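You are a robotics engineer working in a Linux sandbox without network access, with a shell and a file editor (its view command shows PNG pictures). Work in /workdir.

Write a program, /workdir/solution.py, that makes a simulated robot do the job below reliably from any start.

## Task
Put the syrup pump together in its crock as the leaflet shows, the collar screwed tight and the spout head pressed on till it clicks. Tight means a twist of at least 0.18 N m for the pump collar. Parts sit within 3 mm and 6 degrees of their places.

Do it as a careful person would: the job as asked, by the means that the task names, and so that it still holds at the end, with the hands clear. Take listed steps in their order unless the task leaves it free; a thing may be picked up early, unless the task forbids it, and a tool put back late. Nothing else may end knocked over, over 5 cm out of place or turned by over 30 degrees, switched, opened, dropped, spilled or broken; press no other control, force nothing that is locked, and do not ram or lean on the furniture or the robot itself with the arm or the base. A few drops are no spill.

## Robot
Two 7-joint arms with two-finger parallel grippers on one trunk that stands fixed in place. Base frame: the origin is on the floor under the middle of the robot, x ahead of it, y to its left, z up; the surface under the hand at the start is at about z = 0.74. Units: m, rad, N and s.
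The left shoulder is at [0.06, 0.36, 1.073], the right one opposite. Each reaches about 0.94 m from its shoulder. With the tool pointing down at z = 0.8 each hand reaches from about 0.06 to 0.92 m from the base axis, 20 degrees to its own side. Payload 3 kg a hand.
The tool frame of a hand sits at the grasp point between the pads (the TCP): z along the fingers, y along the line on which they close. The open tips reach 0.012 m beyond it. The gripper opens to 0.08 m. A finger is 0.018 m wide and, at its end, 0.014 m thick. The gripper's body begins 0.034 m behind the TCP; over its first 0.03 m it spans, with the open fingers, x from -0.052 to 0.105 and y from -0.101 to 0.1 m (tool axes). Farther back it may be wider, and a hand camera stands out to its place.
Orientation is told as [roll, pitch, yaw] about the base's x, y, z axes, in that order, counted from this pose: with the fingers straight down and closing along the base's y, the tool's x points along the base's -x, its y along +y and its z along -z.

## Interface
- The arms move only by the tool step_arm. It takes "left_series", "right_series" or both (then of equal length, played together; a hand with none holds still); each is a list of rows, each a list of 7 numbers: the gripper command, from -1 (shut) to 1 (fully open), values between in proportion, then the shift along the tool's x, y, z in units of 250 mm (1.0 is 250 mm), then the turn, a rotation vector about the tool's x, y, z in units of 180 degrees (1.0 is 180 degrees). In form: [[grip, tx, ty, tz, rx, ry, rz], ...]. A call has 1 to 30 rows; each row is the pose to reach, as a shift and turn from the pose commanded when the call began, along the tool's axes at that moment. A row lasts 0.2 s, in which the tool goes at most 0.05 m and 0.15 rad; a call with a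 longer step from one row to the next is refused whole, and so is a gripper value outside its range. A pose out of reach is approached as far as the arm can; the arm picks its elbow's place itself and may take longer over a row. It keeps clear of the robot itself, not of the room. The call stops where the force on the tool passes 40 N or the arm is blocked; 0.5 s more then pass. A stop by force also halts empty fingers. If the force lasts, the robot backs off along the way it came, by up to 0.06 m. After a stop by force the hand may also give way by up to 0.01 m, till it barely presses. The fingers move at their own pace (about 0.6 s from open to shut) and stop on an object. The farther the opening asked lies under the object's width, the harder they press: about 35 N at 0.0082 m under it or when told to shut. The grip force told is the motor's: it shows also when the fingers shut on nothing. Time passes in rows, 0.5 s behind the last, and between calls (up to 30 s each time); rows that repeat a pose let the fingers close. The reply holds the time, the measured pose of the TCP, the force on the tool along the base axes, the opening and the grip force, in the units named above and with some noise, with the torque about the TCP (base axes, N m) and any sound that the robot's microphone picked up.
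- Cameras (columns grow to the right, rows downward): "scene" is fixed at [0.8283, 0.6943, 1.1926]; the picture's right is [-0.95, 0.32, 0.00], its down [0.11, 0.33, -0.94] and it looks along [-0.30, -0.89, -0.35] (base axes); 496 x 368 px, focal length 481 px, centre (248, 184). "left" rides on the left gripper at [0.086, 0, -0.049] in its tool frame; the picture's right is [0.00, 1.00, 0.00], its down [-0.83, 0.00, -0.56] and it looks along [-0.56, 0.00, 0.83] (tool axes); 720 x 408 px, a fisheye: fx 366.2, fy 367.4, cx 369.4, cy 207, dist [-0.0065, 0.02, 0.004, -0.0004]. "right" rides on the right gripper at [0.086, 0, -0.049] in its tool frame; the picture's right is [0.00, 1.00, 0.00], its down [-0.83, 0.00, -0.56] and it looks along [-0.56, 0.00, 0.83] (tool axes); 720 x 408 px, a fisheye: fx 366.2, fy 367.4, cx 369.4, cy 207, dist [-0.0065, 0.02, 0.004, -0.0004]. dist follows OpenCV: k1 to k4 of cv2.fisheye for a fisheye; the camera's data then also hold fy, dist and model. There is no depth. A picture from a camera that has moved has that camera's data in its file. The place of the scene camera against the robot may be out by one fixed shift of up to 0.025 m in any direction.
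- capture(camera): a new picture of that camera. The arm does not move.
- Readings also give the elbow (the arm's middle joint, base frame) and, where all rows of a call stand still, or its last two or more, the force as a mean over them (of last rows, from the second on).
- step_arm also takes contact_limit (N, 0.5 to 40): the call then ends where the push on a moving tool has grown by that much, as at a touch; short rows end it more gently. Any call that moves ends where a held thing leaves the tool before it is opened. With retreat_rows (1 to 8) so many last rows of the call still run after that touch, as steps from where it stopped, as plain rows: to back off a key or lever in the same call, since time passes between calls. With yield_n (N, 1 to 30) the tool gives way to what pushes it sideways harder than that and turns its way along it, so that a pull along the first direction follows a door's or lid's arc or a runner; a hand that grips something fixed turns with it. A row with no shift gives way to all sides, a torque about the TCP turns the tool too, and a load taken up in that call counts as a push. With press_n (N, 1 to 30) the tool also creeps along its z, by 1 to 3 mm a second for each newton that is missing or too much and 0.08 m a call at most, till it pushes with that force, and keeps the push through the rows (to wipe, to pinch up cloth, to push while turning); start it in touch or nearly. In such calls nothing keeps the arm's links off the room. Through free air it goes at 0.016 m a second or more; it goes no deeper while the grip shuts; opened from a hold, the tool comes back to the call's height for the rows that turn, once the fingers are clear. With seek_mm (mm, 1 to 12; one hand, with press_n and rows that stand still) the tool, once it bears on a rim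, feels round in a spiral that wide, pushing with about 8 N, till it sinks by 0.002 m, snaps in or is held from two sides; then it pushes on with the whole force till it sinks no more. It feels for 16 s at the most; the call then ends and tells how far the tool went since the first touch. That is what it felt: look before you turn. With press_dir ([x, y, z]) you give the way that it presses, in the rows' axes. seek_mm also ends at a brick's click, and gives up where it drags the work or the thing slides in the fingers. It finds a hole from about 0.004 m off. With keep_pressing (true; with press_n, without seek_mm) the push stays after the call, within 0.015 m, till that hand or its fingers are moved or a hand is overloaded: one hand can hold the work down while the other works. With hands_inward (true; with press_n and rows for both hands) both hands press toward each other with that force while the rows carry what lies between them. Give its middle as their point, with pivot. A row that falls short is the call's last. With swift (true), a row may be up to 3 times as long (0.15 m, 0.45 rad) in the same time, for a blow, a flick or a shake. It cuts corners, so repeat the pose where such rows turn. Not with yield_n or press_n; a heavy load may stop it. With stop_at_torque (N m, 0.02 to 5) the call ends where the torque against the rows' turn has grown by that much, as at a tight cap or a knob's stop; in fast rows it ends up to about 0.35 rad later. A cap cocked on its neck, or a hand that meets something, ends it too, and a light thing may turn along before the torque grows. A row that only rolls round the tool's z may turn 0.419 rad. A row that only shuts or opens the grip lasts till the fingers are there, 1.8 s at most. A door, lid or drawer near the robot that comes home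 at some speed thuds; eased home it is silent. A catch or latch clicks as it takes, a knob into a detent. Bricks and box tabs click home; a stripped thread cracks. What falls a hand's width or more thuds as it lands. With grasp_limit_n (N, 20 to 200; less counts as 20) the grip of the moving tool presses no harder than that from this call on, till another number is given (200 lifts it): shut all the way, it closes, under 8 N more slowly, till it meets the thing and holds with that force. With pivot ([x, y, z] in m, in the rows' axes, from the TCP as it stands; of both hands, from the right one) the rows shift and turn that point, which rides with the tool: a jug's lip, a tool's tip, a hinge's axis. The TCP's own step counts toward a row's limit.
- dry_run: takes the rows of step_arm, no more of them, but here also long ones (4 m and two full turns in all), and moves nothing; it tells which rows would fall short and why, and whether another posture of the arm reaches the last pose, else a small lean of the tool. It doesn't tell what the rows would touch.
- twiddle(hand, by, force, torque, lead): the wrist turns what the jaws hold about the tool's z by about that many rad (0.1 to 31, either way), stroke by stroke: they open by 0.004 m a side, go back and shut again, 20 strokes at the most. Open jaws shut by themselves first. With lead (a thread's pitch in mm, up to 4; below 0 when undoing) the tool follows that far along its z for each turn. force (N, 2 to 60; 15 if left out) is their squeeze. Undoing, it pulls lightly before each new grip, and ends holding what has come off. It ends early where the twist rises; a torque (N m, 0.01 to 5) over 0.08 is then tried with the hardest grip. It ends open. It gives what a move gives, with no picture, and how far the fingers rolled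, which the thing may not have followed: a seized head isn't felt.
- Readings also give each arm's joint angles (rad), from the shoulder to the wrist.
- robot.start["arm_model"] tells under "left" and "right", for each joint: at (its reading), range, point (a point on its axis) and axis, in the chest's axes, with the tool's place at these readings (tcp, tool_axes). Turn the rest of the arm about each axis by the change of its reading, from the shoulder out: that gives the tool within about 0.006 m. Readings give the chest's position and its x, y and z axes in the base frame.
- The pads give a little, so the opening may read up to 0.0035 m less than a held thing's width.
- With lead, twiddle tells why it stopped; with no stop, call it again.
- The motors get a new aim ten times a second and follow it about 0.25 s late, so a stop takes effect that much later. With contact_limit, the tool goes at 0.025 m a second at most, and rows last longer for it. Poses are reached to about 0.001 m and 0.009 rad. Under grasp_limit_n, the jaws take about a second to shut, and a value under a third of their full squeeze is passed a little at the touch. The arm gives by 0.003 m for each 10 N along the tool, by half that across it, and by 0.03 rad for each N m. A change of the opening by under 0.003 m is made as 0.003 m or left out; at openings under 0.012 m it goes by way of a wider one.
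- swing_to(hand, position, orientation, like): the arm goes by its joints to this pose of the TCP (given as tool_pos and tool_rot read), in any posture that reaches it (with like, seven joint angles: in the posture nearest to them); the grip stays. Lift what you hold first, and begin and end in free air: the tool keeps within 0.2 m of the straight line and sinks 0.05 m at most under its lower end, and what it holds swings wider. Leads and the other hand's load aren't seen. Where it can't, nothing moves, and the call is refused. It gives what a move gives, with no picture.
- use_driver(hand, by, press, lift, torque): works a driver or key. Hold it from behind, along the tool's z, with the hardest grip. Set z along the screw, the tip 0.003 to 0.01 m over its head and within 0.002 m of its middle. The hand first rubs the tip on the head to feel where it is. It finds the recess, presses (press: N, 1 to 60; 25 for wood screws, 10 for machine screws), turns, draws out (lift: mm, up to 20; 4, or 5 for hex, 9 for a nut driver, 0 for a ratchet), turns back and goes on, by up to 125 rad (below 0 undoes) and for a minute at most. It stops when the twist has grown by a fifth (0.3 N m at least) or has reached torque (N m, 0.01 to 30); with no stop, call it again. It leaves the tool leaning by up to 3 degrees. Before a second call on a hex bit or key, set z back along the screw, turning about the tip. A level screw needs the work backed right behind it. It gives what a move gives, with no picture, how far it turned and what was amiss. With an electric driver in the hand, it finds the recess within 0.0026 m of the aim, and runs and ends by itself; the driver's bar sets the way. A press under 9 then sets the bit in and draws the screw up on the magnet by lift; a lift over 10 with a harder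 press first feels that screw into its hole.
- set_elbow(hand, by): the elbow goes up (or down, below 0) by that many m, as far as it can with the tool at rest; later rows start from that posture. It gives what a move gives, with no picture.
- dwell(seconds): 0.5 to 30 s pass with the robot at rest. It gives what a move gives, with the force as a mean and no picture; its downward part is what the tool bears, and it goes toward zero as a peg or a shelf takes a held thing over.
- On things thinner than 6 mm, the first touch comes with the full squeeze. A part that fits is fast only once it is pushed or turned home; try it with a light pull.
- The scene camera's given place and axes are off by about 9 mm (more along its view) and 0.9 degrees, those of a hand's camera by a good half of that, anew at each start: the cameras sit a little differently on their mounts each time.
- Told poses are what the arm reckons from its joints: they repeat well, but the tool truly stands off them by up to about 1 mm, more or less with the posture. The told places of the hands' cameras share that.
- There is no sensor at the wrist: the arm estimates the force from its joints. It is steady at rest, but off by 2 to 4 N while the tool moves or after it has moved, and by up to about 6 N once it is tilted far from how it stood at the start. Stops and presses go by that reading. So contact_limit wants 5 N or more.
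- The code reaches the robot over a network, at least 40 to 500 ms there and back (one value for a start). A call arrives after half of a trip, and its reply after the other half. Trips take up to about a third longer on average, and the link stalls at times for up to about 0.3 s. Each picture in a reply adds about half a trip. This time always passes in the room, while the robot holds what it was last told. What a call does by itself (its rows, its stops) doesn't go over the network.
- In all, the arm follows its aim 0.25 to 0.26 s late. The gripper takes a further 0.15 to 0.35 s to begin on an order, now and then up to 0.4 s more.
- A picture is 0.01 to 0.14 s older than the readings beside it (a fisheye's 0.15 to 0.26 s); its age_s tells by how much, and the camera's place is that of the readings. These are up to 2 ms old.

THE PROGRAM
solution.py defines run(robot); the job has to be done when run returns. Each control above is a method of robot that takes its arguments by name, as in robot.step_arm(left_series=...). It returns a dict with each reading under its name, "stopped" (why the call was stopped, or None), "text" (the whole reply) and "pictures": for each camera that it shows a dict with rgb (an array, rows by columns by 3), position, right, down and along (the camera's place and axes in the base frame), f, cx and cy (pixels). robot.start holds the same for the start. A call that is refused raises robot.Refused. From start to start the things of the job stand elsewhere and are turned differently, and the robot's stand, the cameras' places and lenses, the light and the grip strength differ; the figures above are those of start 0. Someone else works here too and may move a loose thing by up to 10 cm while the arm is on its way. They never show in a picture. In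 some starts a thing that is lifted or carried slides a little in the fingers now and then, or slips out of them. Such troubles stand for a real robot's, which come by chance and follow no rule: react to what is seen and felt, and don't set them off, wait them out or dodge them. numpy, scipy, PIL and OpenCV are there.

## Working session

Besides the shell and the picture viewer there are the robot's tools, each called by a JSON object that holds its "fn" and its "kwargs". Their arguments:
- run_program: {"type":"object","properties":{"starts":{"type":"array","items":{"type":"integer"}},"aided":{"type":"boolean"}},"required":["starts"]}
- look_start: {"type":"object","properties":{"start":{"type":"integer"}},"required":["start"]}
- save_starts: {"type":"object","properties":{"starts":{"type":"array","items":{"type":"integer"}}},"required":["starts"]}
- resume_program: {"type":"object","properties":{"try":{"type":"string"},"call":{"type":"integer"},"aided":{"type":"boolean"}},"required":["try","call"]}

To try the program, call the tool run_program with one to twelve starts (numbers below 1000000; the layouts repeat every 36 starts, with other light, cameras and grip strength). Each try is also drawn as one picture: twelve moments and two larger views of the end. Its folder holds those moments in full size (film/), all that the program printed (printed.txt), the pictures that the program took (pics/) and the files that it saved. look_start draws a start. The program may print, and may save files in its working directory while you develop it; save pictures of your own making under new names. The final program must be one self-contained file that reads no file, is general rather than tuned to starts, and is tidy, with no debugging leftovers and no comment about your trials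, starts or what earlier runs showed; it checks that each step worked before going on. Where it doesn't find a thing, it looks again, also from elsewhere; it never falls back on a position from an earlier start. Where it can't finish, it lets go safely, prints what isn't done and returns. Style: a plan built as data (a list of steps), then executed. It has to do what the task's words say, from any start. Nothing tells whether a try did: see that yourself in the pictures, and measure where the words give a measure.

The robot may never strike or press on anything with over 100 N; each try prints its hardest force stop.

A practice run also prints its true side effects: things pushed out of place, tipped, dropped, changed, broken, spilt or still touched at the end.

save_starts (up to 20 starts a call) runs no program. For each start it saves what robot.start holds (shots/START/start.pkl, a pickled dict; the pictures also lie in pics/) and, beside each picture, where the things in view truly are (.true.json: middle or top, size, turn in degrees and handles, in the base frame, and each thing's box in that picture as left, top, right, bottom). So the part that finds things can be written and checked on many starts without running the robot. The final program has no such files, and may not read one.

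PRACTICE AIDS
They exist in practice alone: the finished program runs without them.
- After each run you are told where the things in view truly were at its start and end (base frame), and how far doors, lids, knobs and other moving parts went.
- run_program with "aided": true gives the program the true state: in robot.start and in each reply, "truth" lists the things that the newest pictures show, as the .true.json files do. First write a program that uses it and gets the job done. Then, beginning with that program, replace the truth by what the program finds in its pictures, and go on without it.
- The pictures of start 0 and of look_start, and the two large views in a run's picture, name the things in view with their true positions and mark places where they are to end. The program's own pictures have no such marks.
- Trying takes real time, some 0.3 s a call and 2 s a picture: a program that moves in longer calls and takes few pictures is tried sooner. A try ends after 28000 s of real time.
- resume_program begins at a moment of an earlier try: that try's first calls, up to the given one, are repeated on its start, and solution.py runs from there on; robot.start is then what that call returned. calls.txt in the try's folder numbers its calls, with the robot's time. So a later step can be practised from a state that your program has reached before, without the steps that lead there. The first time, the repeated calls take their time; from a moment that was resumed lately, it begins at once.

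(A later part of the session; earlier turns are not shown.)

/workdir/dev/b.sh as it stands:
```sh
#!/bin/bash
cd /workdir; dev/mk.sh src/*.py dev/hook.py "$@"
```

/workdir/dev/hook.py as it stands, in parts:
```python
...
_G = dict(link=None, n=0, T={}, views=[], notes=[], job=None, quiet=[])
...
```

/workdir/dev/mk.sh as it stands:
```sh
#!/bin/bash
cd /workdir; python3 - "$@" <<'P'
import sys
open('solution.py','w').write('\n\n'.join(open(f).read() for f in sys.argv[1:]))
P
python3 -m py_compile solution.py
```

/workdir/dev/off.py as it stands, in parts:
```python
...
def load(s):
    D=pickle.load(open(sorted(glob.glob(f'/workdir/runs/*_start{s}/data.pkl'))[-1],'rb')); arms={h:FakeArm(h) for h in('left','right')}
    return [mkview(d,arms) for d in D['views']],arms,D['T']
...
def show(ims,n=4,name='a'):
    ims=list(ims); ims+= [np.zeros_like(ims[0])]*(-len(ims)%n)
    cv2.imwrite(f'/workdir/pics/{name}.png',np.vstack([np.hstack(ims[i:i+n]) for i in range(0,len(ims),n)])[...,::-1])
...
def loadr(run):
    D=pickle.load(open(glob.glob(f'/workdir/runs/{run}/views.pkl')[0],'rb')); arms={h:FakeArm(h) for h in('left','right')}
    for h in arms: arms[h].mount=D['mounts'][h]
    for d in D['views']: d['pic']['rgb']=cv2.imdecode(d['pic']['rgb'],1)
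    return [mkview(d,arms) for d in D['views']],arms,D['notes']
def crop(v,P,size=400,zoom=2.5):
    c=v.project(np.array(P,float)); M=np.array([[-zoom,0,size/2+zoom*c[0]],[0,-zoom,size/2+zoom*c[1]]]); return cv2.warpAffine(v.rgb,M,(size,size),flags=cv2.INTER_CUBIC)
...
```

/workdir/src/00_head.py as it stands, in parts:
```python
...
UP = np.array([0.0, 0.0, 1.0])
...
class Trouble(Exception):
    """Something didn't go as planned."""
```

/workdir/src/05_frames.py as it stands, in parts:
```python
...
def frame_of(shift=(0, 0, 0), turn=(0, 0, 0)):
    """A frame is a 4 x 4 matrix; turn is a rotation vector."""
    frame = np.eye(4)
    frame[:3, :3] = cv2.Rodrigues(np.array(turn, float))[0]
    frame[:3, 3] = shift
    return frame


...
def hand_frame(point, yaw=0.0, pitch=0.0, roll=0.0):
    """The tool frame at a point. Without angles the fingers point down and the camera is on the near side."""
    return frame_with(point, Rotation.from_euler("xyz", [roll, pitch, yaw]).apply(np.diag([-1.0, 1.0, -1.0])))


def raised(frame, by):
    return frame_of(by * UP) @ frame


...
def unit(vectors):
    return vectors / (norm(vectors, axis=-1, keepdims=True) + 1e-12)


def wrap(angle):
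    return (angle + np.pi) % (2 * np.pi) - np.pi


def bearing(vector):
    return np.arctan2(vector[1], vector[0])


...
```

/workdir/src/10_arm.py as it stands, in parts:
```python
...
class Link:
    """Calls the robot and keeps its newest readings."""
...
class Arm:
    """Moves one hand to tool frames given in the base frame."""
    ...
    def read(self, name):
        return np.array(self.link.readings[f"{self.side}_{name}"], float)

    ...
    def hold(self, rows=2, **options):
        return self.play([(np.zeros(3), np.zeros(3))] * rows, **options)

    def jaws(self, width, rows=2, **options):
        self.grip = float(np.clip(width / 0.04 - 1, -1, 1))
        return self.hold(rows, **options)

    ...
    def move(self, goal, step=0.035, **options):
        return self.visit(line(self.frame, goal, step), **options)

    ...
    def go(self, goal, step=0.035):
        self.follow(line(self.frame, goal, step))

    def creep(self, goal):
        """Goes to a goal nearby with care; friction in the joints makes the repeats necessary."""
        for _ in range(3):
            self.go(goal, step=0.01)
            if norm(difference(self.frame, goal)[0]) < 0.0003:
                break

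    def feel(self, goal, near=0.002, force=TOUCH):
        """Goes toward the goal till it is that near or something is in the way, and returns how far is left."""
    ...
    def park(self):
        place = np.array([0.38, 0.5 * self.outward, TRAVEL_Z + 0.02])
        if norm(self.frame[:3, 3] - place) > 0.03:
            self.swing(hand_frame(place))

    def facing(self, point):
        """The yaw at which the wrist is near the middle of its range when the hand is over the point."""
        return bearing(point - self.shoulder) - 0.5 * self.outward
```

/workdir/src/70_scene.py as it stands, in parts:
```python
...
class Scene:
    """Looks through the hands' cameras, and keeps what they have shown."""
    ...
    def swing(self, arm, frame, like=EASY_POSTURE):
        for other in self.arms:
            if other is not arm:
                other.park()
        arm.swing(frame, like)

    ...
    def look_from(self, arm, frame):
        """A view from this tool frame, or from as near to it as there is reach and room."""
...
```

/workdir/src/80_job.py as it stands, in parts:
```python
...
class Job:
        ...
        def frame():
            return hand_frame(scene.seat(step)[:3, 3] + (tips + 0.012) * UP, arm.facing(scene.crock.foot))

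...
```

```bash
cd /workdir; ls runs/048_start11/pics runs/048_start11/film | head -30; tail -12 runs/048_start11/trace.txt | cut -c1-170; python - <<'E'
import cv2,glob,json
f=sorted(glob.glob('runs/048_start11/pics/*right.png'))[-1]; im=cv2.imread(f); print(f)
cv2.imwrite('pics/a.png',cv2.resize(im[170:330,270:470],None,fx=5,fy=5,interpolation=cv2.INTER_CUBIC))
E
```

```text
runs/048_start11/film:
00_212s.png
01_224s.png
02_236s.png
03_236s.png
04_249s.png
05_268s.png
06_288s.png
07_307s.png
08_327s.png
09_327s.png
10_345s.png
11_353s.png

runs/048_start11/pics:
256_right.json
256_right.png
[69|331.4] step_arm 10  r [0.5349, -0.2428, 0.7632] [0.002, 0.0, 1.487] [0.6, -0.2, -0.3] 0.0036 0.0 Mz -0.07  
[70|332.6] step_arm 3  r [0.535, -0.2419, 0.7555] [-0.005, 0.004, 1.487] [-0.7, 0.6, 0.5] 0.0043 0.0 Mz -0.14  
[71|334.3] step_arm 3  r [0.5351, -0.2418, 0.7555] [-0.005, 0.004, 1.487] [-0.7, 0.7, 0.5] 0.0 26.5 Mz -0.14  
[72|335.6] step_arm 3  r [0.5351, -0.2418, 0.7659] [0.001, -0.002, 1.478] [0.1, 0.6, -0.1] 0.0 26.1 Mz -0.08  
[74|337.7] step_arm 5  r [0.5351, -0.2421, 0.7663] [0.0, -0.002, 1.478] [0.7, 0.1, 0.0] 0.0 26.8 Mz -0.01  
[75|340.3] step_arm 10  r [0.535, -0.2421, 0.7657] [0.001, -0.002, 1.478] [0.2, -0.4, 0.5] 0.0 26.5 Mz 0.0  
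[76|342.0] step_arm 5  r [0.5355, -0.242, 0.7658] [0.0, -0.002, 1.478] [-0.2, -0.2, 0.1] 0.0 26.2 Mz -0.17  
[77|344.6] step_arm 10  r [0.5354, -0.2419, 0.7657] [0.001, -0.002, 1.478] [0.2, 0.0, 0.4] 0.0 26.5 Mz -0.17  
[78|346.3] step_arm 5  r [0.5352, -0.2424, 0.7659] [0.0, -0.002, 1.478] [0.9, -0.5, 0.1] 0.0 26.3 Mz -0.13  
[79|348.9] step_arm 10  r [0.5351, -0.2424, 0.7657] [0.001, -0.002, 1.478] [1.0, -0.5, 0.0] 0.0 26.2 Mz -0.14  
[80|350.6] step_arm 5  r [0.5349, -0.2425, 0.766] [0.0, -0.002, 1.478] [0.3, 0.4, 1.1] 0.0 26.1 Mz -0.05  
[81|353.3] step_arm 10  r [0.5349, -0.2425, 0.766] [0.001, -0.002, 1.478] [0.5, 0.3, 1.0] 0.0 26.9 Mz -0.06  
runs/048_start11/pics/256_right.png
```

View /workdir/pics/a.png

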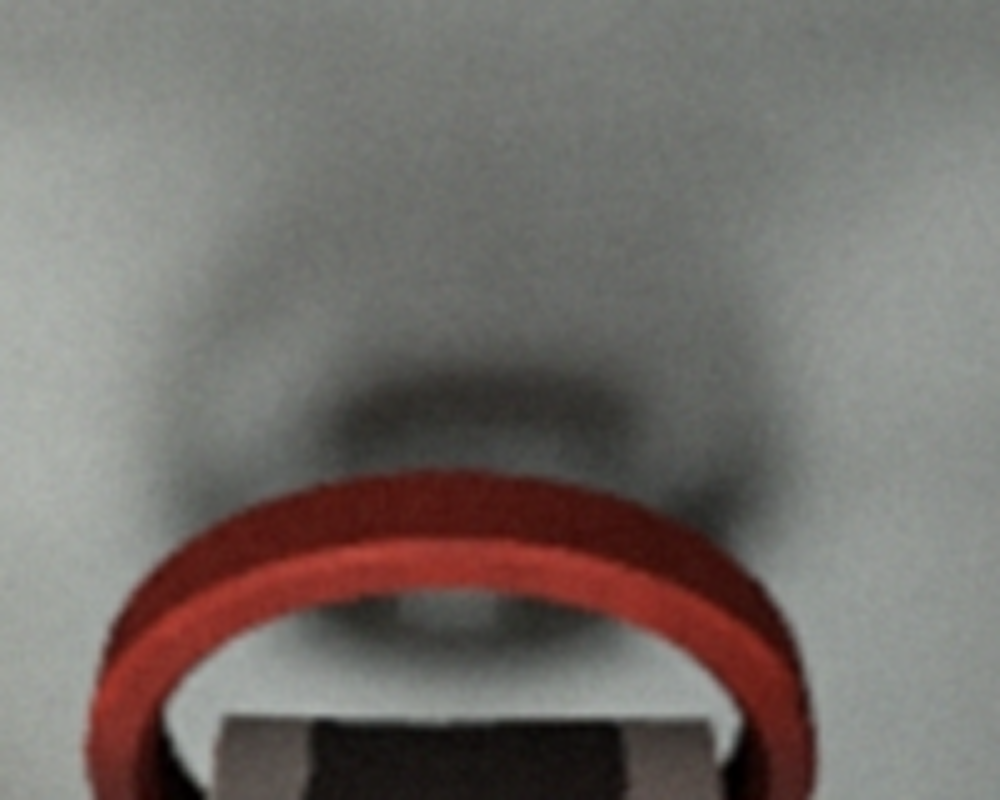

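```bash
cd /workdir; cat > dev/x7.py <<'E'
def run(robot):
    link = Link(robot); _G['link'] = link
    link.readings['arm_model'] = _pk.load(open('/workdir/shots/11/start.pkl', 'rb'))['arm_model']
    arm = min((Arm(link, s) for s in ('left', 'right')), key=lambda a: a.frame[2, 3]); arm.grip = 0.058 / 0.04 - 1
    arm.hold(1); rng = np.random.default_rng(SEED)
    T = lambda n='neck seal': _G['T'][n]
    def postxy():
        r = T('valve rest'); return np.array(r['centre'][:2]) + Rotation.from_euler('z', r['yaw'], degrees=True).apply([0.032, 0, 0])[:2]
    def st():
        t = T(); return f"({(arm.frame[2, 3] - 0.768) * 1e3:.1f} w{arm.opening * 1e3:.0f} z{(t['centre'][2] - 0.759) * 1e3:.0f} t{min(t['tilt'], 180 - t['tilt'])})"
    home = arm.frame
    global note
    note = lambda *a, **k: None
    off = np.array(T()['centre'][:2]) - postxy()
    def at(xy, tips, yaw=0): g = home @ frame_of(turn=yaw * UP); g[:3, 3] = [*xy, tips + 0.012]; return g
    def reset():
        for k in range(8):
            t = T(); post = postxy() + off; d = np.array(t['centre'][:2]) - post; tilt = min(t['tilt'], 180 - t['tilt'])
            if tilt < 3 and norm(d) < 0.003 and t['centre'][2] < 0.7605 and arm.opening > 0.05: return k
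            if arm.opening < 0.026 and t['centre'][2] > arm.frame[2, 3] - 0.016:
                if tilt > 25:
                    arm.move(frame_of((-0.02, -0.06, 0)) @ arm.frame); arm.move(raised(arm.frame, 0.752 - T()['centre'][2])); arm.jaws(0.058, 4); arm.move(arm.frame @ frame_of((0, 0.03, 0)), step=0.005); arm.move(raised(arm.frame, 0.04)); continue
                arm.move(raised(arm.frame, 0.772 - T()['centre'][2])); 
                for z in (0.77, 0.7648): arm.creep(frame_of((*(post - T()['centre'][:2]), z - T()['centre'][2])) @ arm.frame)
                for w in (0.03, 0.036, 0.041, 0.058): arm.jaws(w, 3)
            elif norm(d) < 0.003 and tilt < 12:
                arm.jaws(0.058, 3); arm.move(at(post, 0.775)); arm.jaws(0.02, 3); arm.move(at(post, 0.7612), step=0.002); arm.move(at(post, 0.775)); arm.jaws(0.058, 3)
            elif norm(d) < 0.03 and t['centre'][2] > 0.75:
                u = unit(d); arm.move(raised(arm.frame, 0.79 - arm.frame[2, 3])); arm.jaws(0, 3); arm.move(at(post - 0.035 * u, 0.78)); arm.creep(at(post - 0.035 * u, 0.7622)); arm.move(at(post + 0.025 * u, 0.7622), step=0.004); arm.move(raised(arm.frame, 0.02)); arm.jaws(0.058, 3)
            else:
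                arm.jaws(0.058, 3); arm.move(raised(arm.frame, 0.80 - arm.frame[2, 3])); yaw = wrap(2 * (bearing(home[:3, 0]) - bearing(d))) / 2
                arm.move(at(t['centre'][:2], 0.788, yaw)); g = at(t['centre'][:2], max(0.7408, t['centre'][2] - 0.002), yaw); arm.feel(g); arm.jaws(0, 4); arm.move(raised(arm.frame, 0.03), step=0.003)
        return None
    for width, tips in TRIALS:
        g = at(postxy() + off + rng.uniform(-0.0005, 0.0005, 2), 0.756, rng.uniform(-0.3, 0.3))
        arm.move(raised(g, 0.008)); arm.creep(raised(g, tips / 1e3)); s = f'{width} {tips}: '
        arm.jaws(width / 1e3, 4, grasp_limit_n=20)
        for _ in range(3):
            stop = arm.move(raised(g, 0.0062), step=0.0003); s += st()
            if arm.frame[2, 3] > g[2, 3] + 0.0057: break
        arm.jaws(0, 4); s += ' shut' + st()
        if arm.opening < 0.026: arm.move(raised(g, 0.016), step=0.002); s += st()
        k = reset(); print(s, 'reset', k)
        if k is None: print(T()); break
TRIALS = [(31, 1.3), (33, 1.3), (31, 2.3), (29, 1.3)] * 6; SEED = 1
E
dev/b.sh dev/x7.py
```

```text
(no output)
```

{"fn": "resume_program", "kwargs": {"try": "042_start11", "call": 132, "aided": true}}

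```text
start 11: the program ran to its end; ended at 324 s after 85 calls; force stops 3, the hardest at 109 N; side effects: none; picture: runs/049_start11/film.png
truly, at the start (base frame, m): neck seal middle [0.552, 0.03, 0.759], turned -120.0 degrees; pump barrel middle [0.744, 0.281, 0.796], turned -80.0 degrees; valve ball middle [0.493, 0.186, 0.748], turned -55.0 degrees; pump spring middle [0.579, 0.251, 0.765], turned 97.0 degrees; pump plunger middle [0.547, -0.06, 0.779], turned -84.0 degrees; portion ring middle [0.452, 0.065, 0.747], turned -145.0 degrees; pump collar middle [0.465, -0.169, 0.752], turned 163.0 degrees; spout head middle [0.53, -0.338, 0.755], turned 81.0 degrees; syrup crock middle [0.65, -0.1, 0.809], turned -90.0 degrees; valve rest middle [0.568, 0.058, 0.75], turned -120.0 degrees; drying block middle [0.67, 0.105, 0.765], turned -90.0 degrees; syrup pump leaflet middle [0.924, -0.182, 0.873], turned -80.0 degrees; teal muesli card middle [0.512, 0.415, 0.771], turned -90.0 degrees; orange granola card middle [0.468, 0.415, 0.771], turned -90.0 degrees; card holder middle [0.49, 0.415, 0.751], turned -90.0 degrees; hopper seal middle [0.608, 0.416, 0.747], turned -90.0 degrees
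truly, at the end (base frame, m): neck seal middle [0.602, 0.016, 0.746], turned -141.0 degrees; pump barrel middle [0.744, 0.281, 0.796], turned -80.0 degrees; valve ball middle [0.493, 0.186, 0.748], turned -55.0 degrees; pump spring middle [0.579, 0.251, 0.765], turned 97.0 degrees; pump plunger middle [0.547, -0.06, 0.779], turned -84.0 degrees; portion ring middle [0.452, 0.065, 0.747], turned -145.0 degrees; pump collar middle [0.465, -0.169, 0.752], turned 163.0 degrees; spout head middle [0.53, -0.338, 0.755], turned 81.0 degrees; valve rest middle [0.574, 0.058, 0.75], turned -114.0 degrees; syrup crock middle [0.64, -0.102, 0.809], turned -72.0 degrees; drying block middle [0.67, 0.105, 0.765], turned -90.0 degrees; orange granola card middle [0.468, 0.415, 0.771], turned -90.0 degrees; syrup pump leaflet middle [0.924, -0.182, 0.873], turned -80.0 degrees; teal muesli card middle [0.512, 0.415, 0.771], turned -90.0 degrees; wheel knob middle [0.5, 0.528, 0.75], turned -90.0 degrees; card holder middle [0.49, 0.415, 0.751], turned -90.0 degrees
31 1.3: (4.6 w30 z7 t8)(5.7 w30 z5 t2)(6.4 w31 z4 t3) shut(6.6 w18 z5 t1)(16.3 w18 z15 t0) reset 1
33 1.3: (4.0 w35 z3 t9)(6.6 w32 z2 t11) shut(6.4 w6 z-1 t33)(15.7 w6 z8 t33) reset None
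{'name': 'neck seal', 'centre': [0.602, 0.016, 0.746], 'size': [0.041, 0.041, 0.006], 'yaw': -141.0, 'tilt': 9, 'foot_top_z': [0.739, 0.753]}
```

```bash
cd /workdir; cat dev/off.py | head -40; python - <<'E'
exec(open('/workdir/dev/off.py').read())
V,arms,N=loadr('047_start11')
ims=[]
for i in (26,30,31,41):
    v=V[i]; t=v.d['T']['valve rest']; P=np.array(t['centre'])+Rotation.from_euler('z', t['yaw'], degrees=True).apply([0.032,0,0.003])
    ims.append(crop(v,P,zoom=2))
show(ims,4)
E
```

```text
"""offline harness: execs the src modules, loads saved views"""
import glob,pickle,sys,time
for f in sorted(glob.glob('/workdir/src/[0-6]*.py')): exec(compile(open(f).read(),f,'exec'))
np.set_printoptions(precision=4,suppress=True,linewidth=200)
cv2.setNumThreads(1)
class FakeLink:
    def __init__(s,k=0): s.readings=pickle.load(open(f'/workdir/shots/{k}/start.pkl','rb'))
def FakeArm(side): return Arm(FakeLink(),side)
def mkview(d,arms):
    h=d['hand']; a=arms[h]; p=d['pose'] if 'pose' in d else np.array([*d['pos'],*d['rot']]); a.link.readings.update({h+'_tool_pos':p[:3],h+'_tool_rot':p[3:],h+'_opening':d['w']}); v=View(d['pic'],a); v.tag=d.get('tag'); v.p=p; v.w=d['w']; v.d=d; return v
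def load(s):
    D=pickle.load(open(sorted(glob.glob(f'/workdir/runs/*_start{s}/data.pkl'))[-1],'rb')); arms={h:FakeArm(h) for h in('left','right')}
    return [mkview(d,arms) for d in D['views']],arms,D['T']
STARTS=[2,5,6,7,8,12,13,18,22,24,32,34]
def overlay(view,bodies,size=300,zoom=None,others=()):
    P=np.vstack([b.outline(view,[o for o in (*bodies,*others) if o is not b])[1] for b in bodies])
    if not len(P): return np.zeros((size,size,3),'u1')
    c=(P.min(0)+P.max(0))/2; z=zoom or size/(np.ptp(P,axis=0).max()+16)
    M=np.array([[-z,0,size/2+z*c[0]],[0,-z,size/2+z*c[1]]])
    im=cv2.warpAffine(view.rgb,M,(size,size),flags=cv2.INTER_CUBIC)
    for p in P@M[:,:2].T+M[:,2]: cv2.circle(im,(int(p[0]*16),int(p[1]*16)),14,(255,0,255),-1,cv2.LINE_AA,4)
    return im
def show(ims,n=4,name='a'):
    ims=list(ims); ims+= [np.zeros_like(ims[0])]*(-len(ims)%n)
    cv2.imwrite(f'/workdir/pics/{name}.png',np.vstack([np.hstack(ims[i:i+n]) for i in range(0,len(ims),n)])[...,::-1])
def loadc(s):
    V,arms,T=load(s); M=pickle.load(open('/workdir/dev/mounts.pkl','rb'))[s]
    for h in arms: arms[h].mount=M[0][h]
    return V,arms,T
def tomo(items,rr,zr,res=0.25,nang=72):
    r=np.arange(rr[0],rr[1],res)/1e3; z=np.arange(zr[1],zr[0],-res)/1e3; acc=np.zeros((len(z),len(r))); cnt=acc+1e-3
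    an=np.linspace(0,2*np.pi,nang,endpoint=False); U=np.stack([np.cos(an),np.sin(an),0*an],-1); Tn=np.stack([-np.sin(an),np.cos(an),0*an],-1)
    for v,fr in items:
        P=carry(fr,r[None,:,None,None]*U+z[:,None,None,None]*UP); p=v.project(P); t=unit(v.project(P[::4,::4]+1e-4*Tn@fr[:3,:3].T)-p[::4,::4]); t=np.repeat(np.repeat(t,4,0),4,1)[:len(z),:len(r)]
        n=t[...,::-1]*[1,-1]; g=[np.linalg.norm(sample(v.smooth,p+(k+.5)*n)-sample(v.smooth,p+(k-.5)*n),axis=-1) for k in(-1.5,0,1.5)]
        e=(g[1]-0.5*(g[0]+g[2]))/(np.maximum(np.maximum(g[0],g[2]),g[1])+4*v.grain); ok=v.shows(p); acc+=(e*ok).sum(-1); cnt+=ok.sum(-1)
    return acc/cnt,r*1e3,z*1e3
def tomo_img(a,r,z,zoom=2,peaks=True):
    from scipy.ndimage import maximum_filter
    im=cv2.applyColorMap(np.clip(a/a.max()*255,0,255).astype('u1'),cv2.COLORMAP_INFERNO)[...,::-1]; im=np.ascontiguousarray(cv2.resize(im,None,fx=zoom,fy=zoom))
```

View /workdir/pics/a.png

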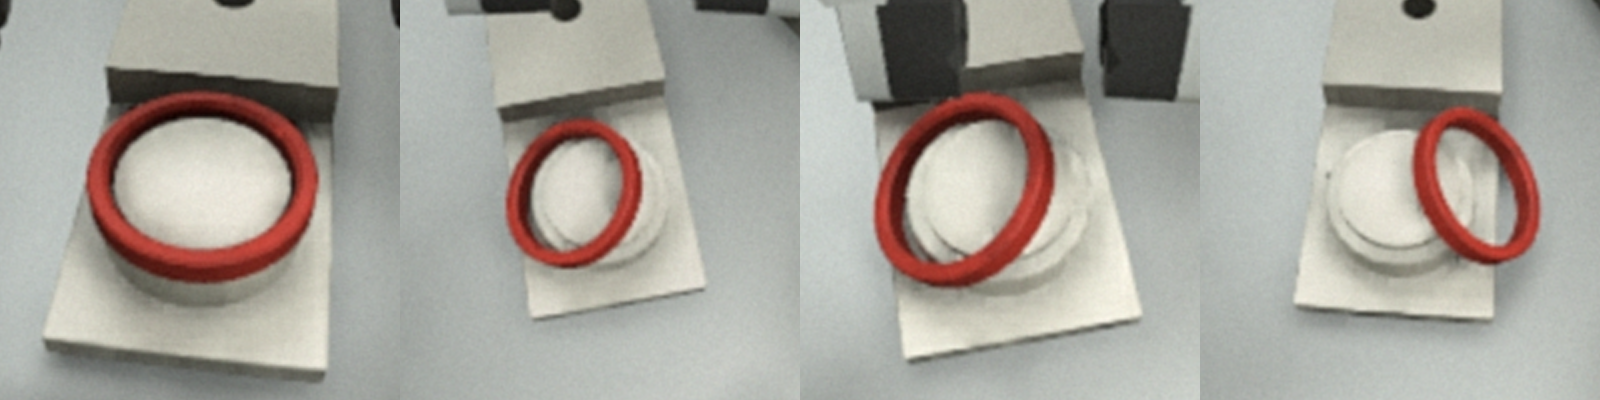

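```bash
cd /workdir; cat > dev/x7.py <<'E'
def run(robot):
    link = Link(robot); _G['link'] = link
    link.readings['arm_model'] = _pk.load(open('/workdir/shots/11/start.pkl', 'rb'))['arm_model']
    arm = min((Arm(link, s) for s in ('left', 'right')), key=lambda a: a.frame[2, 3]); arm.grip = 0.058 / 0.04 - 1
    arm.hold(1); rng = np.random.default_rng(SEED)
    T = lambda n='neck seal': _G['T'][n]
    def postxy():
        r = T('valve rest'); return np.array(r['centre'][:2]) + Rotation.from_euler('z', r['yaw'], degrees=True).apply([0.032, 0, 0])[:2]
    def st():
        t = T(); return f"({(arm.frame[2, 3] - 0.768) * 1e3:.1f} w{arm.opening * 1e3:.1f} g{arm.read('gripper_force'):.0f} z{(t['centre'][2] - 0.759) * 1e3:.0f} t{min(t['tilt'], 180 - t['tilt'])} r{(T('valve rest')['centre'][2] - 0.75) * 1e3:.0f})"
    home = arm.frame
    global note
    note = lambda *a, **k: None
    off = np.array(T()['centre'][:2]) - postxy()
    def at(xy, tips, yaw=0): g = home @ frame_of(turn=yaw * UP); g[:3, 3] = [*xy, tips + 0.012]; return g
    def reset():
        for k in range(4):
            t = T(); post = postxy() + off; d = np.array(t['centre'][:2]) - post; tilt = min(t['tilt'], 180 - t['tilt'])
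            if tilt < 3 and norm(d) < 0.003 and t['centre'][2] < 0.7605 and arm.opening > 0.05: return k
            if arm.opening < 0.026 and t['centre'][2] > arm.frame[2, 3] - 0.016 and tilt < 20:
                for z in (0.77, 0.7648): arm.creep(frame_of((*(post - T()['centre'][:2]), z - T()['centre'][2])) @ arm.frame)
                for w in (0.03, 0.036, 0.041, 0.058): arm.jaws(w, 3)
            elif norm(d) < 0.007 and tilt < 20:
                arm.jaws(0.058, 3); arm.move(at(post, 0.7575)); arm.jaws(0.041, 3); arm.jaws(0.058, 3)
        return None
    for width, tips in TRIALS:
        g = at(postxy() + off + rng.uniform(-0.0005, 0.0005, 2), 0.756, rng.uniform(-0.1, 0.1))
        arm.move(raised(g, 0.008)); arm.creep(raised(g, tips / 1e3)); s = f'{width} {tips}: '
        arm.jaws(width / 1e3, 4, grasp_limit_n=20); s += st()
        for z in (0.004, 0.0062, 0.0062):
            if arm.frame[2, 3] > g[2, 3] + 0.0057: break
            stop = arm.move(raised(g, z), step=0.0003); s += st() + ('S' if stop else '')
        arm.jaws(0.031, 4); s += ' 31' + st()
        if min(T()['tilt'], 180 - T()['tilt']) < 6 and arm.opening < 0.0325:
            arm.jaws(0, 4); s += ' shut' + st()
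            if arm.opening < 0.026: arm.move(raised(g, 0.016), step=0.002); s += f"t{T()['tilt']}"
        k = reset(); print(s, 'reset', k)
        if k is None: print(T()); break
TRIALS = [(40, 1.3), (39.5, 1.3), (39, 1.3), (38.5, 1.3), (38, 1.3), (37, 1.3), (36, 1.3)] * 2; SEED = 1
E
dev/b.sh dev/x7.py
```

```text
(no output)
```

{"fn": "resume_program", "kwargs": {"try": "042_start11", "call": 132, "aided": true}}

```text
start 11: the program ran to its end; ended at 416 s after 150 calls; force stops 0; side effects: none; picture: runs/050_start11/film.png
truly, at the start (base frame, m): neck seal middle [0.552, 0.03, 0.759], turned -120.0 degrees; pump barrel middle [0.744, 0.281, 0.796], turned -80.0 degrees; valve ball middle [0.493, 0.186, 0.748], turned -55.0 degrees; pump spring middle [0.579, 0.251, 0.765], turned 97.0 degrees; pump plunger middle [0.547, -0.06, 0.779], turned -84.0 degrees; portion ring middle [0.452, 0.065, 0.747], turned -145.0 degrees; pump collar middle [0.465, -0.169, 0.752], turned 163.0 degrees; spout head middle [0.53, -0.338, 0.755], turned 81.0 degrees; syrup crock middle [0.65, -0.1, 0.809], turned -90.0 degrees; valve rest middle [0.568, 0.058, 0.75], turned -120.0 degrees; drying block middle [0.67, 0.105, 0.765], turned -90.0 degrees; syrup pump leaflet middle [0.924, -0.182, 0.873], turned -80.0 degrees; teal muesli card middle [0.512, 0.415, 0.771], turned -90.0 degrees; orange granola card middle [0.468, 0.415, 0.771], turned -90.0 degrees; card holder middle [0.49, 0.415, 0.751], turned -90.0 degrees; hopper seal middle [0.608, 0.416, 0.747], turned -90.0 degrees
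truly, at the end (base frame, m): neck seal middle [0.557, 0.028, 0.758], turned -134.0 degrees; pump barrel middle [0.744, 0.281, 0.796], turned -80.0 degrees; valve ball middle [0.493, 0.186, 0.748], turned -55.0 degrees; pump spring middle [0.579, 0.251, 0.765], turned 97.0 degrees; pump plunger middle [0.547, -0.06, 0.779], turned -84.0 degrees; portion ring middle [0.452, 0.065, 0.747], turned -145.0 degrees; pump collar middle [0.465, -0.169, 0.752], turned 163.0 degrees; spout head middle [0.53, -0.338, 0.755], turned 81.0 degrees; valve rest middle [0.571, 0.059, 0.75], turned -126.0 degrees; drying block middle [0.67, 0.105, 0.765], turned -90.0 degrees; syrup crock middle [0.65, -0.1, 0.809], turned -90.0 degrees; orange granola card middle [0.468, 0.415, 0.771], turned -90.0 degrees; teal muesli card middle [0.512, 0.415, 0.771], turned -90.0 degrees; card holder middle [0.49, 0.415, 0.751], turned -90.0 degrees; hopper seal middle [0.608, 0.416, 0.747], turned -90.0 degrees; wheel knob middle [0.5, 0.528, 0.75], turned -90.0 degrees
40 1.3: (0.6 w39.9 g0 z0 t0 r0)(3.6 w39.9 g0 z0 t0 r0)(6.8 w39.9 g0 z0 t0 r0) 31(6.8 w30.9 g0 z0 t0 r0) shut(6.8 w0.0 g0 z0 t0 r0)t0 reset 1
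39.5 1.3: (1.0 w40.6 g0 z0 t0 r0)(4.2 w40.6 g0 z0 t0 r0)(6.3 w40.6 g0 z0 t0 r0) 31(6.4 w30.8 g0 z0 t0 r0) shut(6.4 w0.0 g0 z0 t0 r0)t0 reset 1
39 1.3: (1.4 w38.9 g4 z0 t0 r0)(3.6 w38.9 g3 z2 t0 r0)(6.3 w38.4 g2 z2 t0 r0) 31(6.3 w38.4 g20 z2 t0 r0) reset 1
38.5 1.3: (1.1 w39.4 g0 z0 t0 r0)(4.2 w39.4 g0 z0 t0 r0)(6.3 w39.4 g0 z0 t0 r0) 31(6.3 w30.4 g0 z0 t0 r0) shut(6.3 w0.0 g26 z0 t0 r0)t0 reset 1
38 1.3: (1.6 w39.3 g4 z0 t0 r0)(3.6 w39.1 g3 z1 t1 r0)(6.5 w38.6 g2 z2 t1 r0) 31(6.5 w38.4 g20 z2 t1 r0) reset 1
37 1.3: (1.2 w38.9 g9 z0 t0 r0)(4.3 w37.6 g5 z2 t1 r0)(5.4 w38.1 g6 z2 t1 r0)S(6.4 w38.2 g7 z2 t1 r0) 31(6.3 w38.4 g21 z2 t1 r0) reset 1
36 1.3: (1.1 w39.1 g13 z0 t0 r0)(4.5 w37.9 g9 z2 t1 r0)(5.3 w36.4 g3 z2 t1 r1)(6.5 w35.5 g1 z3 t1 r0)S 31(6.4 w30.6 g0 z5 t1 r1) shut(6.8 w17.9 g19 z5 t0 r0)t0 reset 1
40 1.3: (0.6 w40.1 g0 z0 t0 r0)(4.4 w40.1 g0 z0 t0 r0)(5.2 w40.1 g0 z0 t0 r0)(6.2 w40.1 g0 z0 t0 r0) 31(6.4 w31.1 g0 z0 t0 r0) shut(6.4 w0.0 g0 z0 t0 r0)t0 reset 1
39.5 1.3: (1.5 w39.9 g0 z0 t0 r0)(3.4 w39.9 g0 z0 t0 r0)(6.5 w39.9 g0 z0 t0 r0) 31(6.4 w30.9 g0 z0 t0 r0) shut(6.4 w0.0 g27 z0 t0 r0)t0 reset 1
39 1.3: (1.9 w38.8 g32 z0 t0 r0)(3.8 w39.6 g4 z1 t0 r0)(6.0 w39.6 g3 z2 t1 r0) 31(6.0 w38.9 g18 z2 t1 r0) reset 1
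38.5 1.3: (1.3 w39.3 g2 z0 t0 r0)(4.5 w38.9 g2 z2 t1 r0)(5.6 w38.4 g0 z-1 t29 r0)(6.6 w38.4 g0 z-1 t29 r0) 31(6.5 w32.5 g0 z-1 t29 r0) reset None
{'name': 'neck seal', 'centre': [0.557, 0.028, 0.758], 'size': [0.041, 0.041, 0.006], 'yaw': -134.0, 'tilt': 29, 'foot_top_z': [0.746, 0.771]}
```

```bash
cd /workdir; python - <<'E'
s=open('dev/x7.py').read()
i=s.index("    for width, tips in TRIALS:")
s=s[:i]+'''    def rel(): return (np.degrees(bearing(arm.frame[:3, 0])) - T()['yaw'] * (1 if T()['tilt'] < 90 else 1)) % 90
    s = ''
    for a in np.arange(-24, 25, 3.0):
        g = at(postxy() + off, 0.756, np.radians(a)); arm.creep(raised(g, 0.001))
        arm.jaws(0, 4, grasp_limit_n=20); arm.hold(3); s += f"{rel():.0f}:{arm.opening * 1e3:.1f}({T()['yaw']},{T('valve rest')['yaw']}) "; arm.jaws(0.05, 3)
    print(s)
SEED = 1
'''
open('dev/x8.py','w').write(s)
E
dev/b.sh dev/x8.py
```

```text
(no output)
```

{"fn": "resume_program", "kwargs": {"try": "042_start11", "call": 132, "aided": true}}

```text
start 11: the program ran to its end; ended at 304 s after 96 calls; force stops 0; side effects: none; picture: runs/051_start11/film.png
truly, at the start (base frame, m): neck seal middle [0.552, 0.03, 0.759], turned -120.0 degrees; pump barrel middle [0.744, 0.281, 0.796], turned -80.0 degrees; valve ball middle [0.493, 0.186, 0.748], turned -55.0 degrees; pump spring middle [0.579, 0.251, 0.765], turned 97.0 degrees; pump plunger middle [0.547, -0.06, 0.779], turned -84.0 degrees; portion ring middle [0.452, 0.065, 0.747], turned -145.0 degrees; pump collar middle [0.465, -0.169, 0.752], turned 163.0 degrees; spout head middle [0.53, -0.338, 0.755], turned 81.0 degrees; syrup crock middle [0.65, -0.1, 0.809], turned -90.0 degrees; valve rest middle [0.568, 0.058, 0.75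], turned -120.0 degrees; drying block middle [0.67, 0.105, 0.765], turned -90.0 degrees; syrup pump leaflet middle [0.924, -0.182, 0.873], turned -80.0 degrees; teal muesli card middle [0.512, 0.415, 0.771], turned -90.0 degrees; orange granola card middle [0.468, 0.415, 0.771], turned -90.0 degrees; card holder middle [0.49, 0.415, 0.751], turned -90.0 degrees; hopper seal middle [0.608, 0.416, 0.747], turned -90.0 degrees
truly, at the end (base frame, m): neck seal middle [0.553, 0.03, 0.759], turned -119.0 degrees; pump barrel middle [0.744, 0.281, 0.796], turned -80.0 degrees; valve ball middle [0.493, 0.186, 0.748], turned -55.0 degrees; pump spring middle [0.579, 0.251, 0.765], turned 97.0 degrees; pump plunger middle [0.547, -0.06, 0.779], turned -84.0 degrees; portion ring middle [0.452, 0.065, 0.747], turned -145.0 degrees; pump collar middle [0.465, -0.169, 0.752], turned 163.0 degrees; spout head middle [0.53, -0.338, 0.755], turned 81.0 degrees; valve rest middle [0.568, 0.058, 0.75], turned -120.0 degrees; drying block middle [0.67, 0.105, 0.765], turned -90.0 degrees; syrup crock middle [0.65, -0.1, 0.809], turned -90.0 degrees; orange granola card middle [0.468, 0.415, 0.771], turned -90.0 degrees; teal muesli card middle [0.512, 0.415, 0.771], turned -90.0 degrees; wheel knob middle [0.5, 0.528, 0.75], turned -90.0 degrees; card holder middle [0.49, 0.415, 0.751], turned -90.0 degrees; hopper seal middle [0.608, 0.416, 0.747], turned -90.0 degrees
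32:39.8(-120.0,-120.0) 29:39.6(-120.0,-119.0) 25:39.4(-120.0,-119.0) 22:39.3(-120.0,-119.0) 19:38.9(-119.0,-119.0) 15:38.6(-119.0,-120.0) 13:38.8(-120.0,-120.0) 11:38.9(-120.0,-120.0) 7:39.3(-120.0,-120.0) 5:39.6(-120.0,-120.0) 1:39.6(-120.0,-120.0) 88:39.6(-120.0,-120.0) 85:39.4(-120.0,-120.0) 82:39.3(-120.0,-120.0) 78:38.8(-119.0,-120.0) 75:38.6(-119.0,-120.0) 73:38.8(-119.0,-120.0)
```

```bash
cd /workdir; python - <<'E'
s=open('dev/x7.py').read()
i=s.index("    for width, tips in TRIALS:")
s=s[:i]+'''    def st():
        t = T(); d = (np.array(t['centre']) - arm.frame[:3, 3]) @ arm.frame[:3, :3] * 1e3
        return f"(w{arm.opening * 1e3:.1f} x{d[0]:.0f} z{12 - d[2]:.0f} t{min(t['tilt'], 180 - t['tilt'])} r{(T('valve rest')['centre'][2] - 0.75) * 1e3:.0f})"
    for tips, speed in TRIALS:
        rel = wrap(12 * (bearing(home[:3, 0]) - np.radians(T()['yaw'] + PHASE + rng.uniform(-3, 3)))) / 12
        g = at(postxy() + off + rng.uniform(-0.0005, 0.0005, 2), 0.756, rel)
        arm.move(raised(g, 0.008)); arm.creep(raised(g, tips / 1e3)); s = f'{tips} {speed}: '
        arm.jaws(0, 4, grasp_limit_n=20); s += f'{arm.opening * 1e3:.1f}'
        stop = arm.move(raised(g, 0.0075), step=speed / 1e3); arm.hold(2); s += st() + ('S' if stop else '')
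        if arm.opening < 0.026: arm.move(raised(g, 0.016), step=0.002)
        k = reset(); print(s, k)
        if k is None: print(T()); break
TRIALS = [(1.3, 0.3), (0.3, 0.3), (1.3, 1), (0.3, 1), (-0.7, 0.3)] * 5; SEED = 1; PHASE = 15
'''
open('dev/x8.py','w').write(s)
E
dev/b.sh dev/x8.py
```

```text
(no output)
```

{"fn": "resume_program", "kwargs": {"try": "042_start11", "call": 132, "aided": true}}

```text
start 11: the program ran to its end; ended at 193 s after 9 calls; force stops 0; side effects: sy seal is still touched; picture: runs/052_start11/film.png
truly, at the start (base frame, m): neck seal middle [0.552, 0.03, 0.759], turned -120.0 degrees; pump barrel middle [0.744, 0.281, 0.796], turned -80.0 degrees; valve ball middle [0.493, 0.186, 0.748], turned -55.0 degrees; pump spring middle [0.579, 0.251, 0.765], turned 97.0 degrees; pump plunger middle [0.547, -0.06, 0.779], turned -84.0 degrees; portion ring middle [0.452, 0.065, 0.747], turned -145.0 degrees; pump collar middle [0.465, -0.169, 0.752], turned 163.0 degrees; spout head middle [0.53, -0.338, 0.755], turned 81.0 degrees; syrup crock middle [0.65, -0.1, 0.809], turned -90.0 degrees; valve rest middle [0.568, 0.058, 0.75], turned -120.0 degrees; drying block middle [0.67, 0.105, 0.765], turned -90.0 degrees; syrup pump leaflet middle [0.924, -0.182, 0.873], turned -80.0 degrees; teal muesli card middle [0.512, 0.415, 0.771], turned -90.0 degrees; orange granola card middle [0.468, 0.415, 0.771], turned -90.0 degrees; card holder middle [0.49, 0.415, 0.751], turned -90.0 degrees; hopper seal middle [0.608, 0.416, 0.747], turned -90.0 degrees
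truly, at the end (base frame, m): neck seal middle [0.567, 0.025, 0.769], turned -122.0 degrees; pump barrel middle [0.744, 0.281, 0.796], turned -80.0 degrees; valve ball middle [0.493, 0.186, 0.748], turned -55.0 degrees; pump spring middle [0.579, 0.251, 0.765], turned 97.0 degrees; pump plunger middle [0.547, -0.06, 0.779], turned -84.0 degrees; portion ring middle [0.452, 0.065, 0.747], turned -145.0 degrees; pump collar middle [0.465, -0.169, 0.752], turned 163.0 degrees; spout head middle [0.53, -0.338, 0.755], turned 81.0 degrees; valve rest middle [0.561, 0.061, 0.75], turned -125.0 degrees; drying block middle [0.67, 0.105, 0.765], turned -90.0 degrees; syrup crock middle [0.65, -0.1, 0.809], turned -90.0 degrees; orange granola card middle [0.468, 0.415, 0.771], turned -90.0 degrees; teal muesli card middle [0.512, 0.415, 0.771], turned -90.0 degrees; wheel knob middle [0.5, 0.528, 0.75], turned -90.0 degrees; card holder middle [0.49, 0.415, 0.751], turned -90.0 degrees; hopper seal middle [0.608, 0.416, 0.747], turned -90.0 degrees
1.3 0.3: 38.6(w6.0 x0 z-2 t26 r0)S None
{'name': 'neck seal', 'centre': [0.567, 0.025, 0.769], 'size': [0.041, 0.041, 0.006], 'yaw': -122.0, 'tilt': 26, 'foot_top_z': [0.755, 0.784]}
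```

```bash
cd /workdir; python - <<'E'
import json,glob,numpy as np
for s in range(36):
    T={}
    for f in glob.glob(f'shots/{s}/**/*.true.json',recursive=True):
        d=json.load(open(f)); d=d if isinstance(d,list) else d.get('things',d)
        for t in d: T[t['name']]=t
    if 'neck seal' not in T: print(s,'?'); continue
    p=np.array(T['neck seal']['centre'][:2])
    c=sorted((round(np.linalg.norm(p-t['centre'][:2])-max(t['size'][:2])/2,3),n) for n,t in T.items() if t['foot_top_z'][1]>0.785)
    print(s,p,c[0],end=' | ')
E
```

```text
0 [0.568 0.063] (np.float64(0.116), 'syrup crock') | 1 [0.605 0.117] (np.float64(0.072), 'drying block') | 2 [0.603 0.05 ] (np.float64(0.055), 'pump barrel') | 3 [0.616 0.169] (np.float64(0.089), 'syrup crock') | 4 [0.489 0.115] (np.float64(0.036), 'drying block') | 5 [0.593 0.14 ] (np.float64(0.064), 'pump plunger') | 6 [0.536 0.135] (np.float64(0.102), 'pump plunger') | 7 [0.525 0.156] (np.float64(0.052), 'drying block') | 8 [0.683 0.162] (np.float64(0.113), 'syrup crock') | 9 [0.596 0.1  ] (np.float64(0.078), 'pump barrel') | 10 [0.602 0.139] (np.float64(0.079), 'drying block') | 11 [0.552 0.03 ] (np.float64(0.055), 'drying block') | 12 [0.728 0.192] (np.float64(0.122), 'pump spring') | 13 [0.68  0.051] (np.float64(0.074), 'syrup crock') | 14 [0.734 0.066] (np.float64(0.02), 'drying block') | 15 [0.594 0.115] (np.float64(0.082), 'drying block') | 16 [0.59 0.07] (np.float64(0.084), 'pump plunger') | 17 [0.447 0.12 ] (np.float64(0.087), 'pump barrel') | 18 [0.696 0.069] (np.float64(0.097), 'pump spring') | 19 [0.549 0.104] (np.float64(0.068), 'pump spring') | 20 [0.52  0.114] (np.float64(0.062), 'pump spring') | 21 [0.308 0.182] (np.float64(0.137), 'pump spring') | 22 [0.631 0.054] (np.float64(0.047), 'drying block') | 23 [0.506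 0.041] (np.float64(0.119), 'syrup crock') | 24 [0.562 0.09 ] (np.float64(0.121), 'syrup crock') | 25 [0.426 0.176] (np.float64(0.124), 'drying block') | 26 [0.646 0.076] (np.float64(0.04), 'drying block') | 27 [0.676 0.215] (np.float64(0.059), 'pump barrel') | 28 [0.744 0.21 ] (np.float64(0.116), 'pump spring') | 29 [0.401 0.15 ] (np.float64(0.034), 'drying block') | 30 [0.71  0.212] (np.float64(0.125), 'syrup crock') | 31 [0.631 0.067] (np.float64(0.079), 'pump barrel') | 32 [0.354 0.425] (np.float64(0.12), 'drying block') | 33 [0.612 0.105] (np.float64(0.063), 'drying block') | 34 [0.598 0.171] (np.float64(0.145), 'pump spring') | 35 [0.762 0.064] (np.float64(-0.006), 'drying block') | 
```

```bash
cd /workdir; cat > dev/x9.py <<'E'
def run(robot):
    link = Link(robot); _G['link'] = link; global note
    note = lambda *a, **k: None
    S = Scene(link); T = lambda n='neck seal': _G['T'][n]
    for a in sorted(S.arms, key=lambda arm: -abs(arm.frame[1, 3])): a.park()
    arm = S.arms[0]; S.look_from(arm, hand_frame((0.55, 0.2, 1.1), pitch=0.3)); arm.hold(1)
    def postxy():
        r = T('valve rest'); return np.array(r['centre'][:2]) + Rotation.from_euler('z', r['yaw'], degrees=True).apply([0.032, 0, 0])[:2]
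    off = np.array(T()['centre'][:2]) - postxy(); yaw0 = arm.facing(np.array(T()['centre'])); rng = np.random.default_rng(int(T()['centre'][0] * 1e3) + SEED)
    def at(xy, tips, yaw=0): return hand_frame((*xy, tips + 0.012), yaw0 + yaw)
    def tilt(): return min(T()['tilt'], 180 - T()['tilt'])
    def soft(g, near=0.001):
        if arm.feel(g, near, 8) > 0.004: raise Trouble('blocked')
    arm.swing(at(postxy(), 0.85)); arm.jaws(0.058); arm.go(at(postxy(), 0.89)); soft(at(postxy(), 0.775))
    def reset():
        for k in range(6):
            t = T(); post = postxy() + off; d = np.array(t['centre'][:2]) - post; rel = np.array(t['centre']) - arm.frame[:3, 3]
            if tilt() < 3 and norm(d) < 0.003 and t['centre'][2] < 0.7605 and arm.opening > 0.05: return k
            if 0.012 < arm.opening < 0.026 and rel[2] > -0.016 and tilt() < 25:
                for z in (0.77, 0.7648): arm.creep(frame_of((*(post - T()['centre'][:2]), z - T()['centre'][2])) @ arm.frame)
                for w in (0.03, 0.036, 0.041, 0.058): arm.jaws(w, 3)
            elif 0.002 < arm.opening < 0.012 and tilt() < 45:
                u = unit(rel[:2]); a = np.radians(tilt())
                for z in (0.012, 0.001): arm.creep(frame_of((*(post + u * 0.0183 * (1 - np.cos(a)) - T()['centre'][:2]), z + 0.7595 + 0.0183 * np.sin(a) - T()['centre'][2])) @ arm.frame)
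                arm.jaws(0.012, 3); arm.move(raised(arm.frame, 0.015), step=0.003)
                if T()['centre'][2] > 0.77: return 'stuck'
                arm.jaws(0.058, 3)
            elif norm(d) < 0.0045 and tilt() < 15:
                arm.jaws(0.058, 3); arm.move(at(post, 0.775, rng.uniform(-1.2, 1.2))); soft(raised(arm.frame, -0.017)); arm.jaws(0.041, 3); arm.jaws(0.058, 3)
            elif norm(d) < 0.02 and tilt() < 45:
                a = np.radians(tilt()); arm.jaws(0.058, 3); arm.move(raised(arm.frame, 0.80 - arm.frame[2, 3])); arm.jaws(0.02, 3)
                g = at(t['centre'][:2] - unit(d) * 0.0183 * np.cos(a), t['centre'][2] + 0.0183 * np.sin(a) - 0.0035, wrap(2 * (bearing(d) + np.pi / 2 - yaw0)) / 2)
                arm.move(raised(g, 0.02)); soft(g); arm.jaws(0, 4); arm.move(raised(g, 0.012), step=0.003)
            else: return 'lost'
        return 'gave up'
    out = {}
    for n in range(COUNT):
        name = rng.choice(list(V)); tips, speed, phase, width = V[name]
        rel = wrap(12 * (np.radians(T()['yaw'] + phase + rng.uniform(-3, 3)) - yaw0)) / 12
        g = at(postxy() + off + rng.uniform(-0.0005, 0.0005, 2), 0.756, rel); r0 = np.array(T('valve rest')['centre'])
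        arm.move(raised(arm.frame, 0.78 - arm.frame[2, 3])); arm.move(raised(g, 0.012)); arm.creep(raised(g, tips / 1e3))
        arm.jaws(width / 1e3, 4, grasp_limit_n=20)
        for _ in range(2):
            stop = arm.move(raised(g, 0.007), step=speed / 1e3) or ''
            if arm.frame[2, 3] > g[2, 3] + 0.006 or '40 N' in stop: break
        arm.hold(2); w = arm.opening
        if w > 0.026 and w < 0.033: arm.jaws(0, 4)
        if arm.opening < 0.026: arm.move(raised(g, 0.016), step=0.002)
        t = T(); d = norm(np.array(t['centre'][:2]) - postxy() - off) * 1e3; up = t['centre'][2] > 0.767 and arm.opening > 0.002
        res = ('ok' if arm.opening > 0.012 else 'wall') + (f'{tilt()}' if tilt() > 8 else '') if up else f'w{arm.opening * 1e3:.0f}d{d:.0f}t{tilt()}'
        moved = norm(T('valve rest')['centre'] - r0) * 1e3
        out.setdefault(str(name), []).append(res + (f'r{moved:.0f}' if moved > 3 else '') + ('F' if '40 N' in stop else ''))
        try: k = reset()
        except Trouble as e: k = str(e)
        if isinstance(k, str): print(k); break
    for name in sorted(out): print(name, *out[name])
V = dict(A=(1.3, 0.3, 15, 0), B=(-0.7, 0.4, 15, 0), C=(-0.7, 2, 15, 0), D=(-2.5, 0.5, 15, 0), E=(0.3, 0.3, 15, 30), F=(0.3, 0.3, 0, 0)); SEED = 1; COUNT = 30
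E
dev/b.sh dev/x9.py
```

```text
(no output)
```

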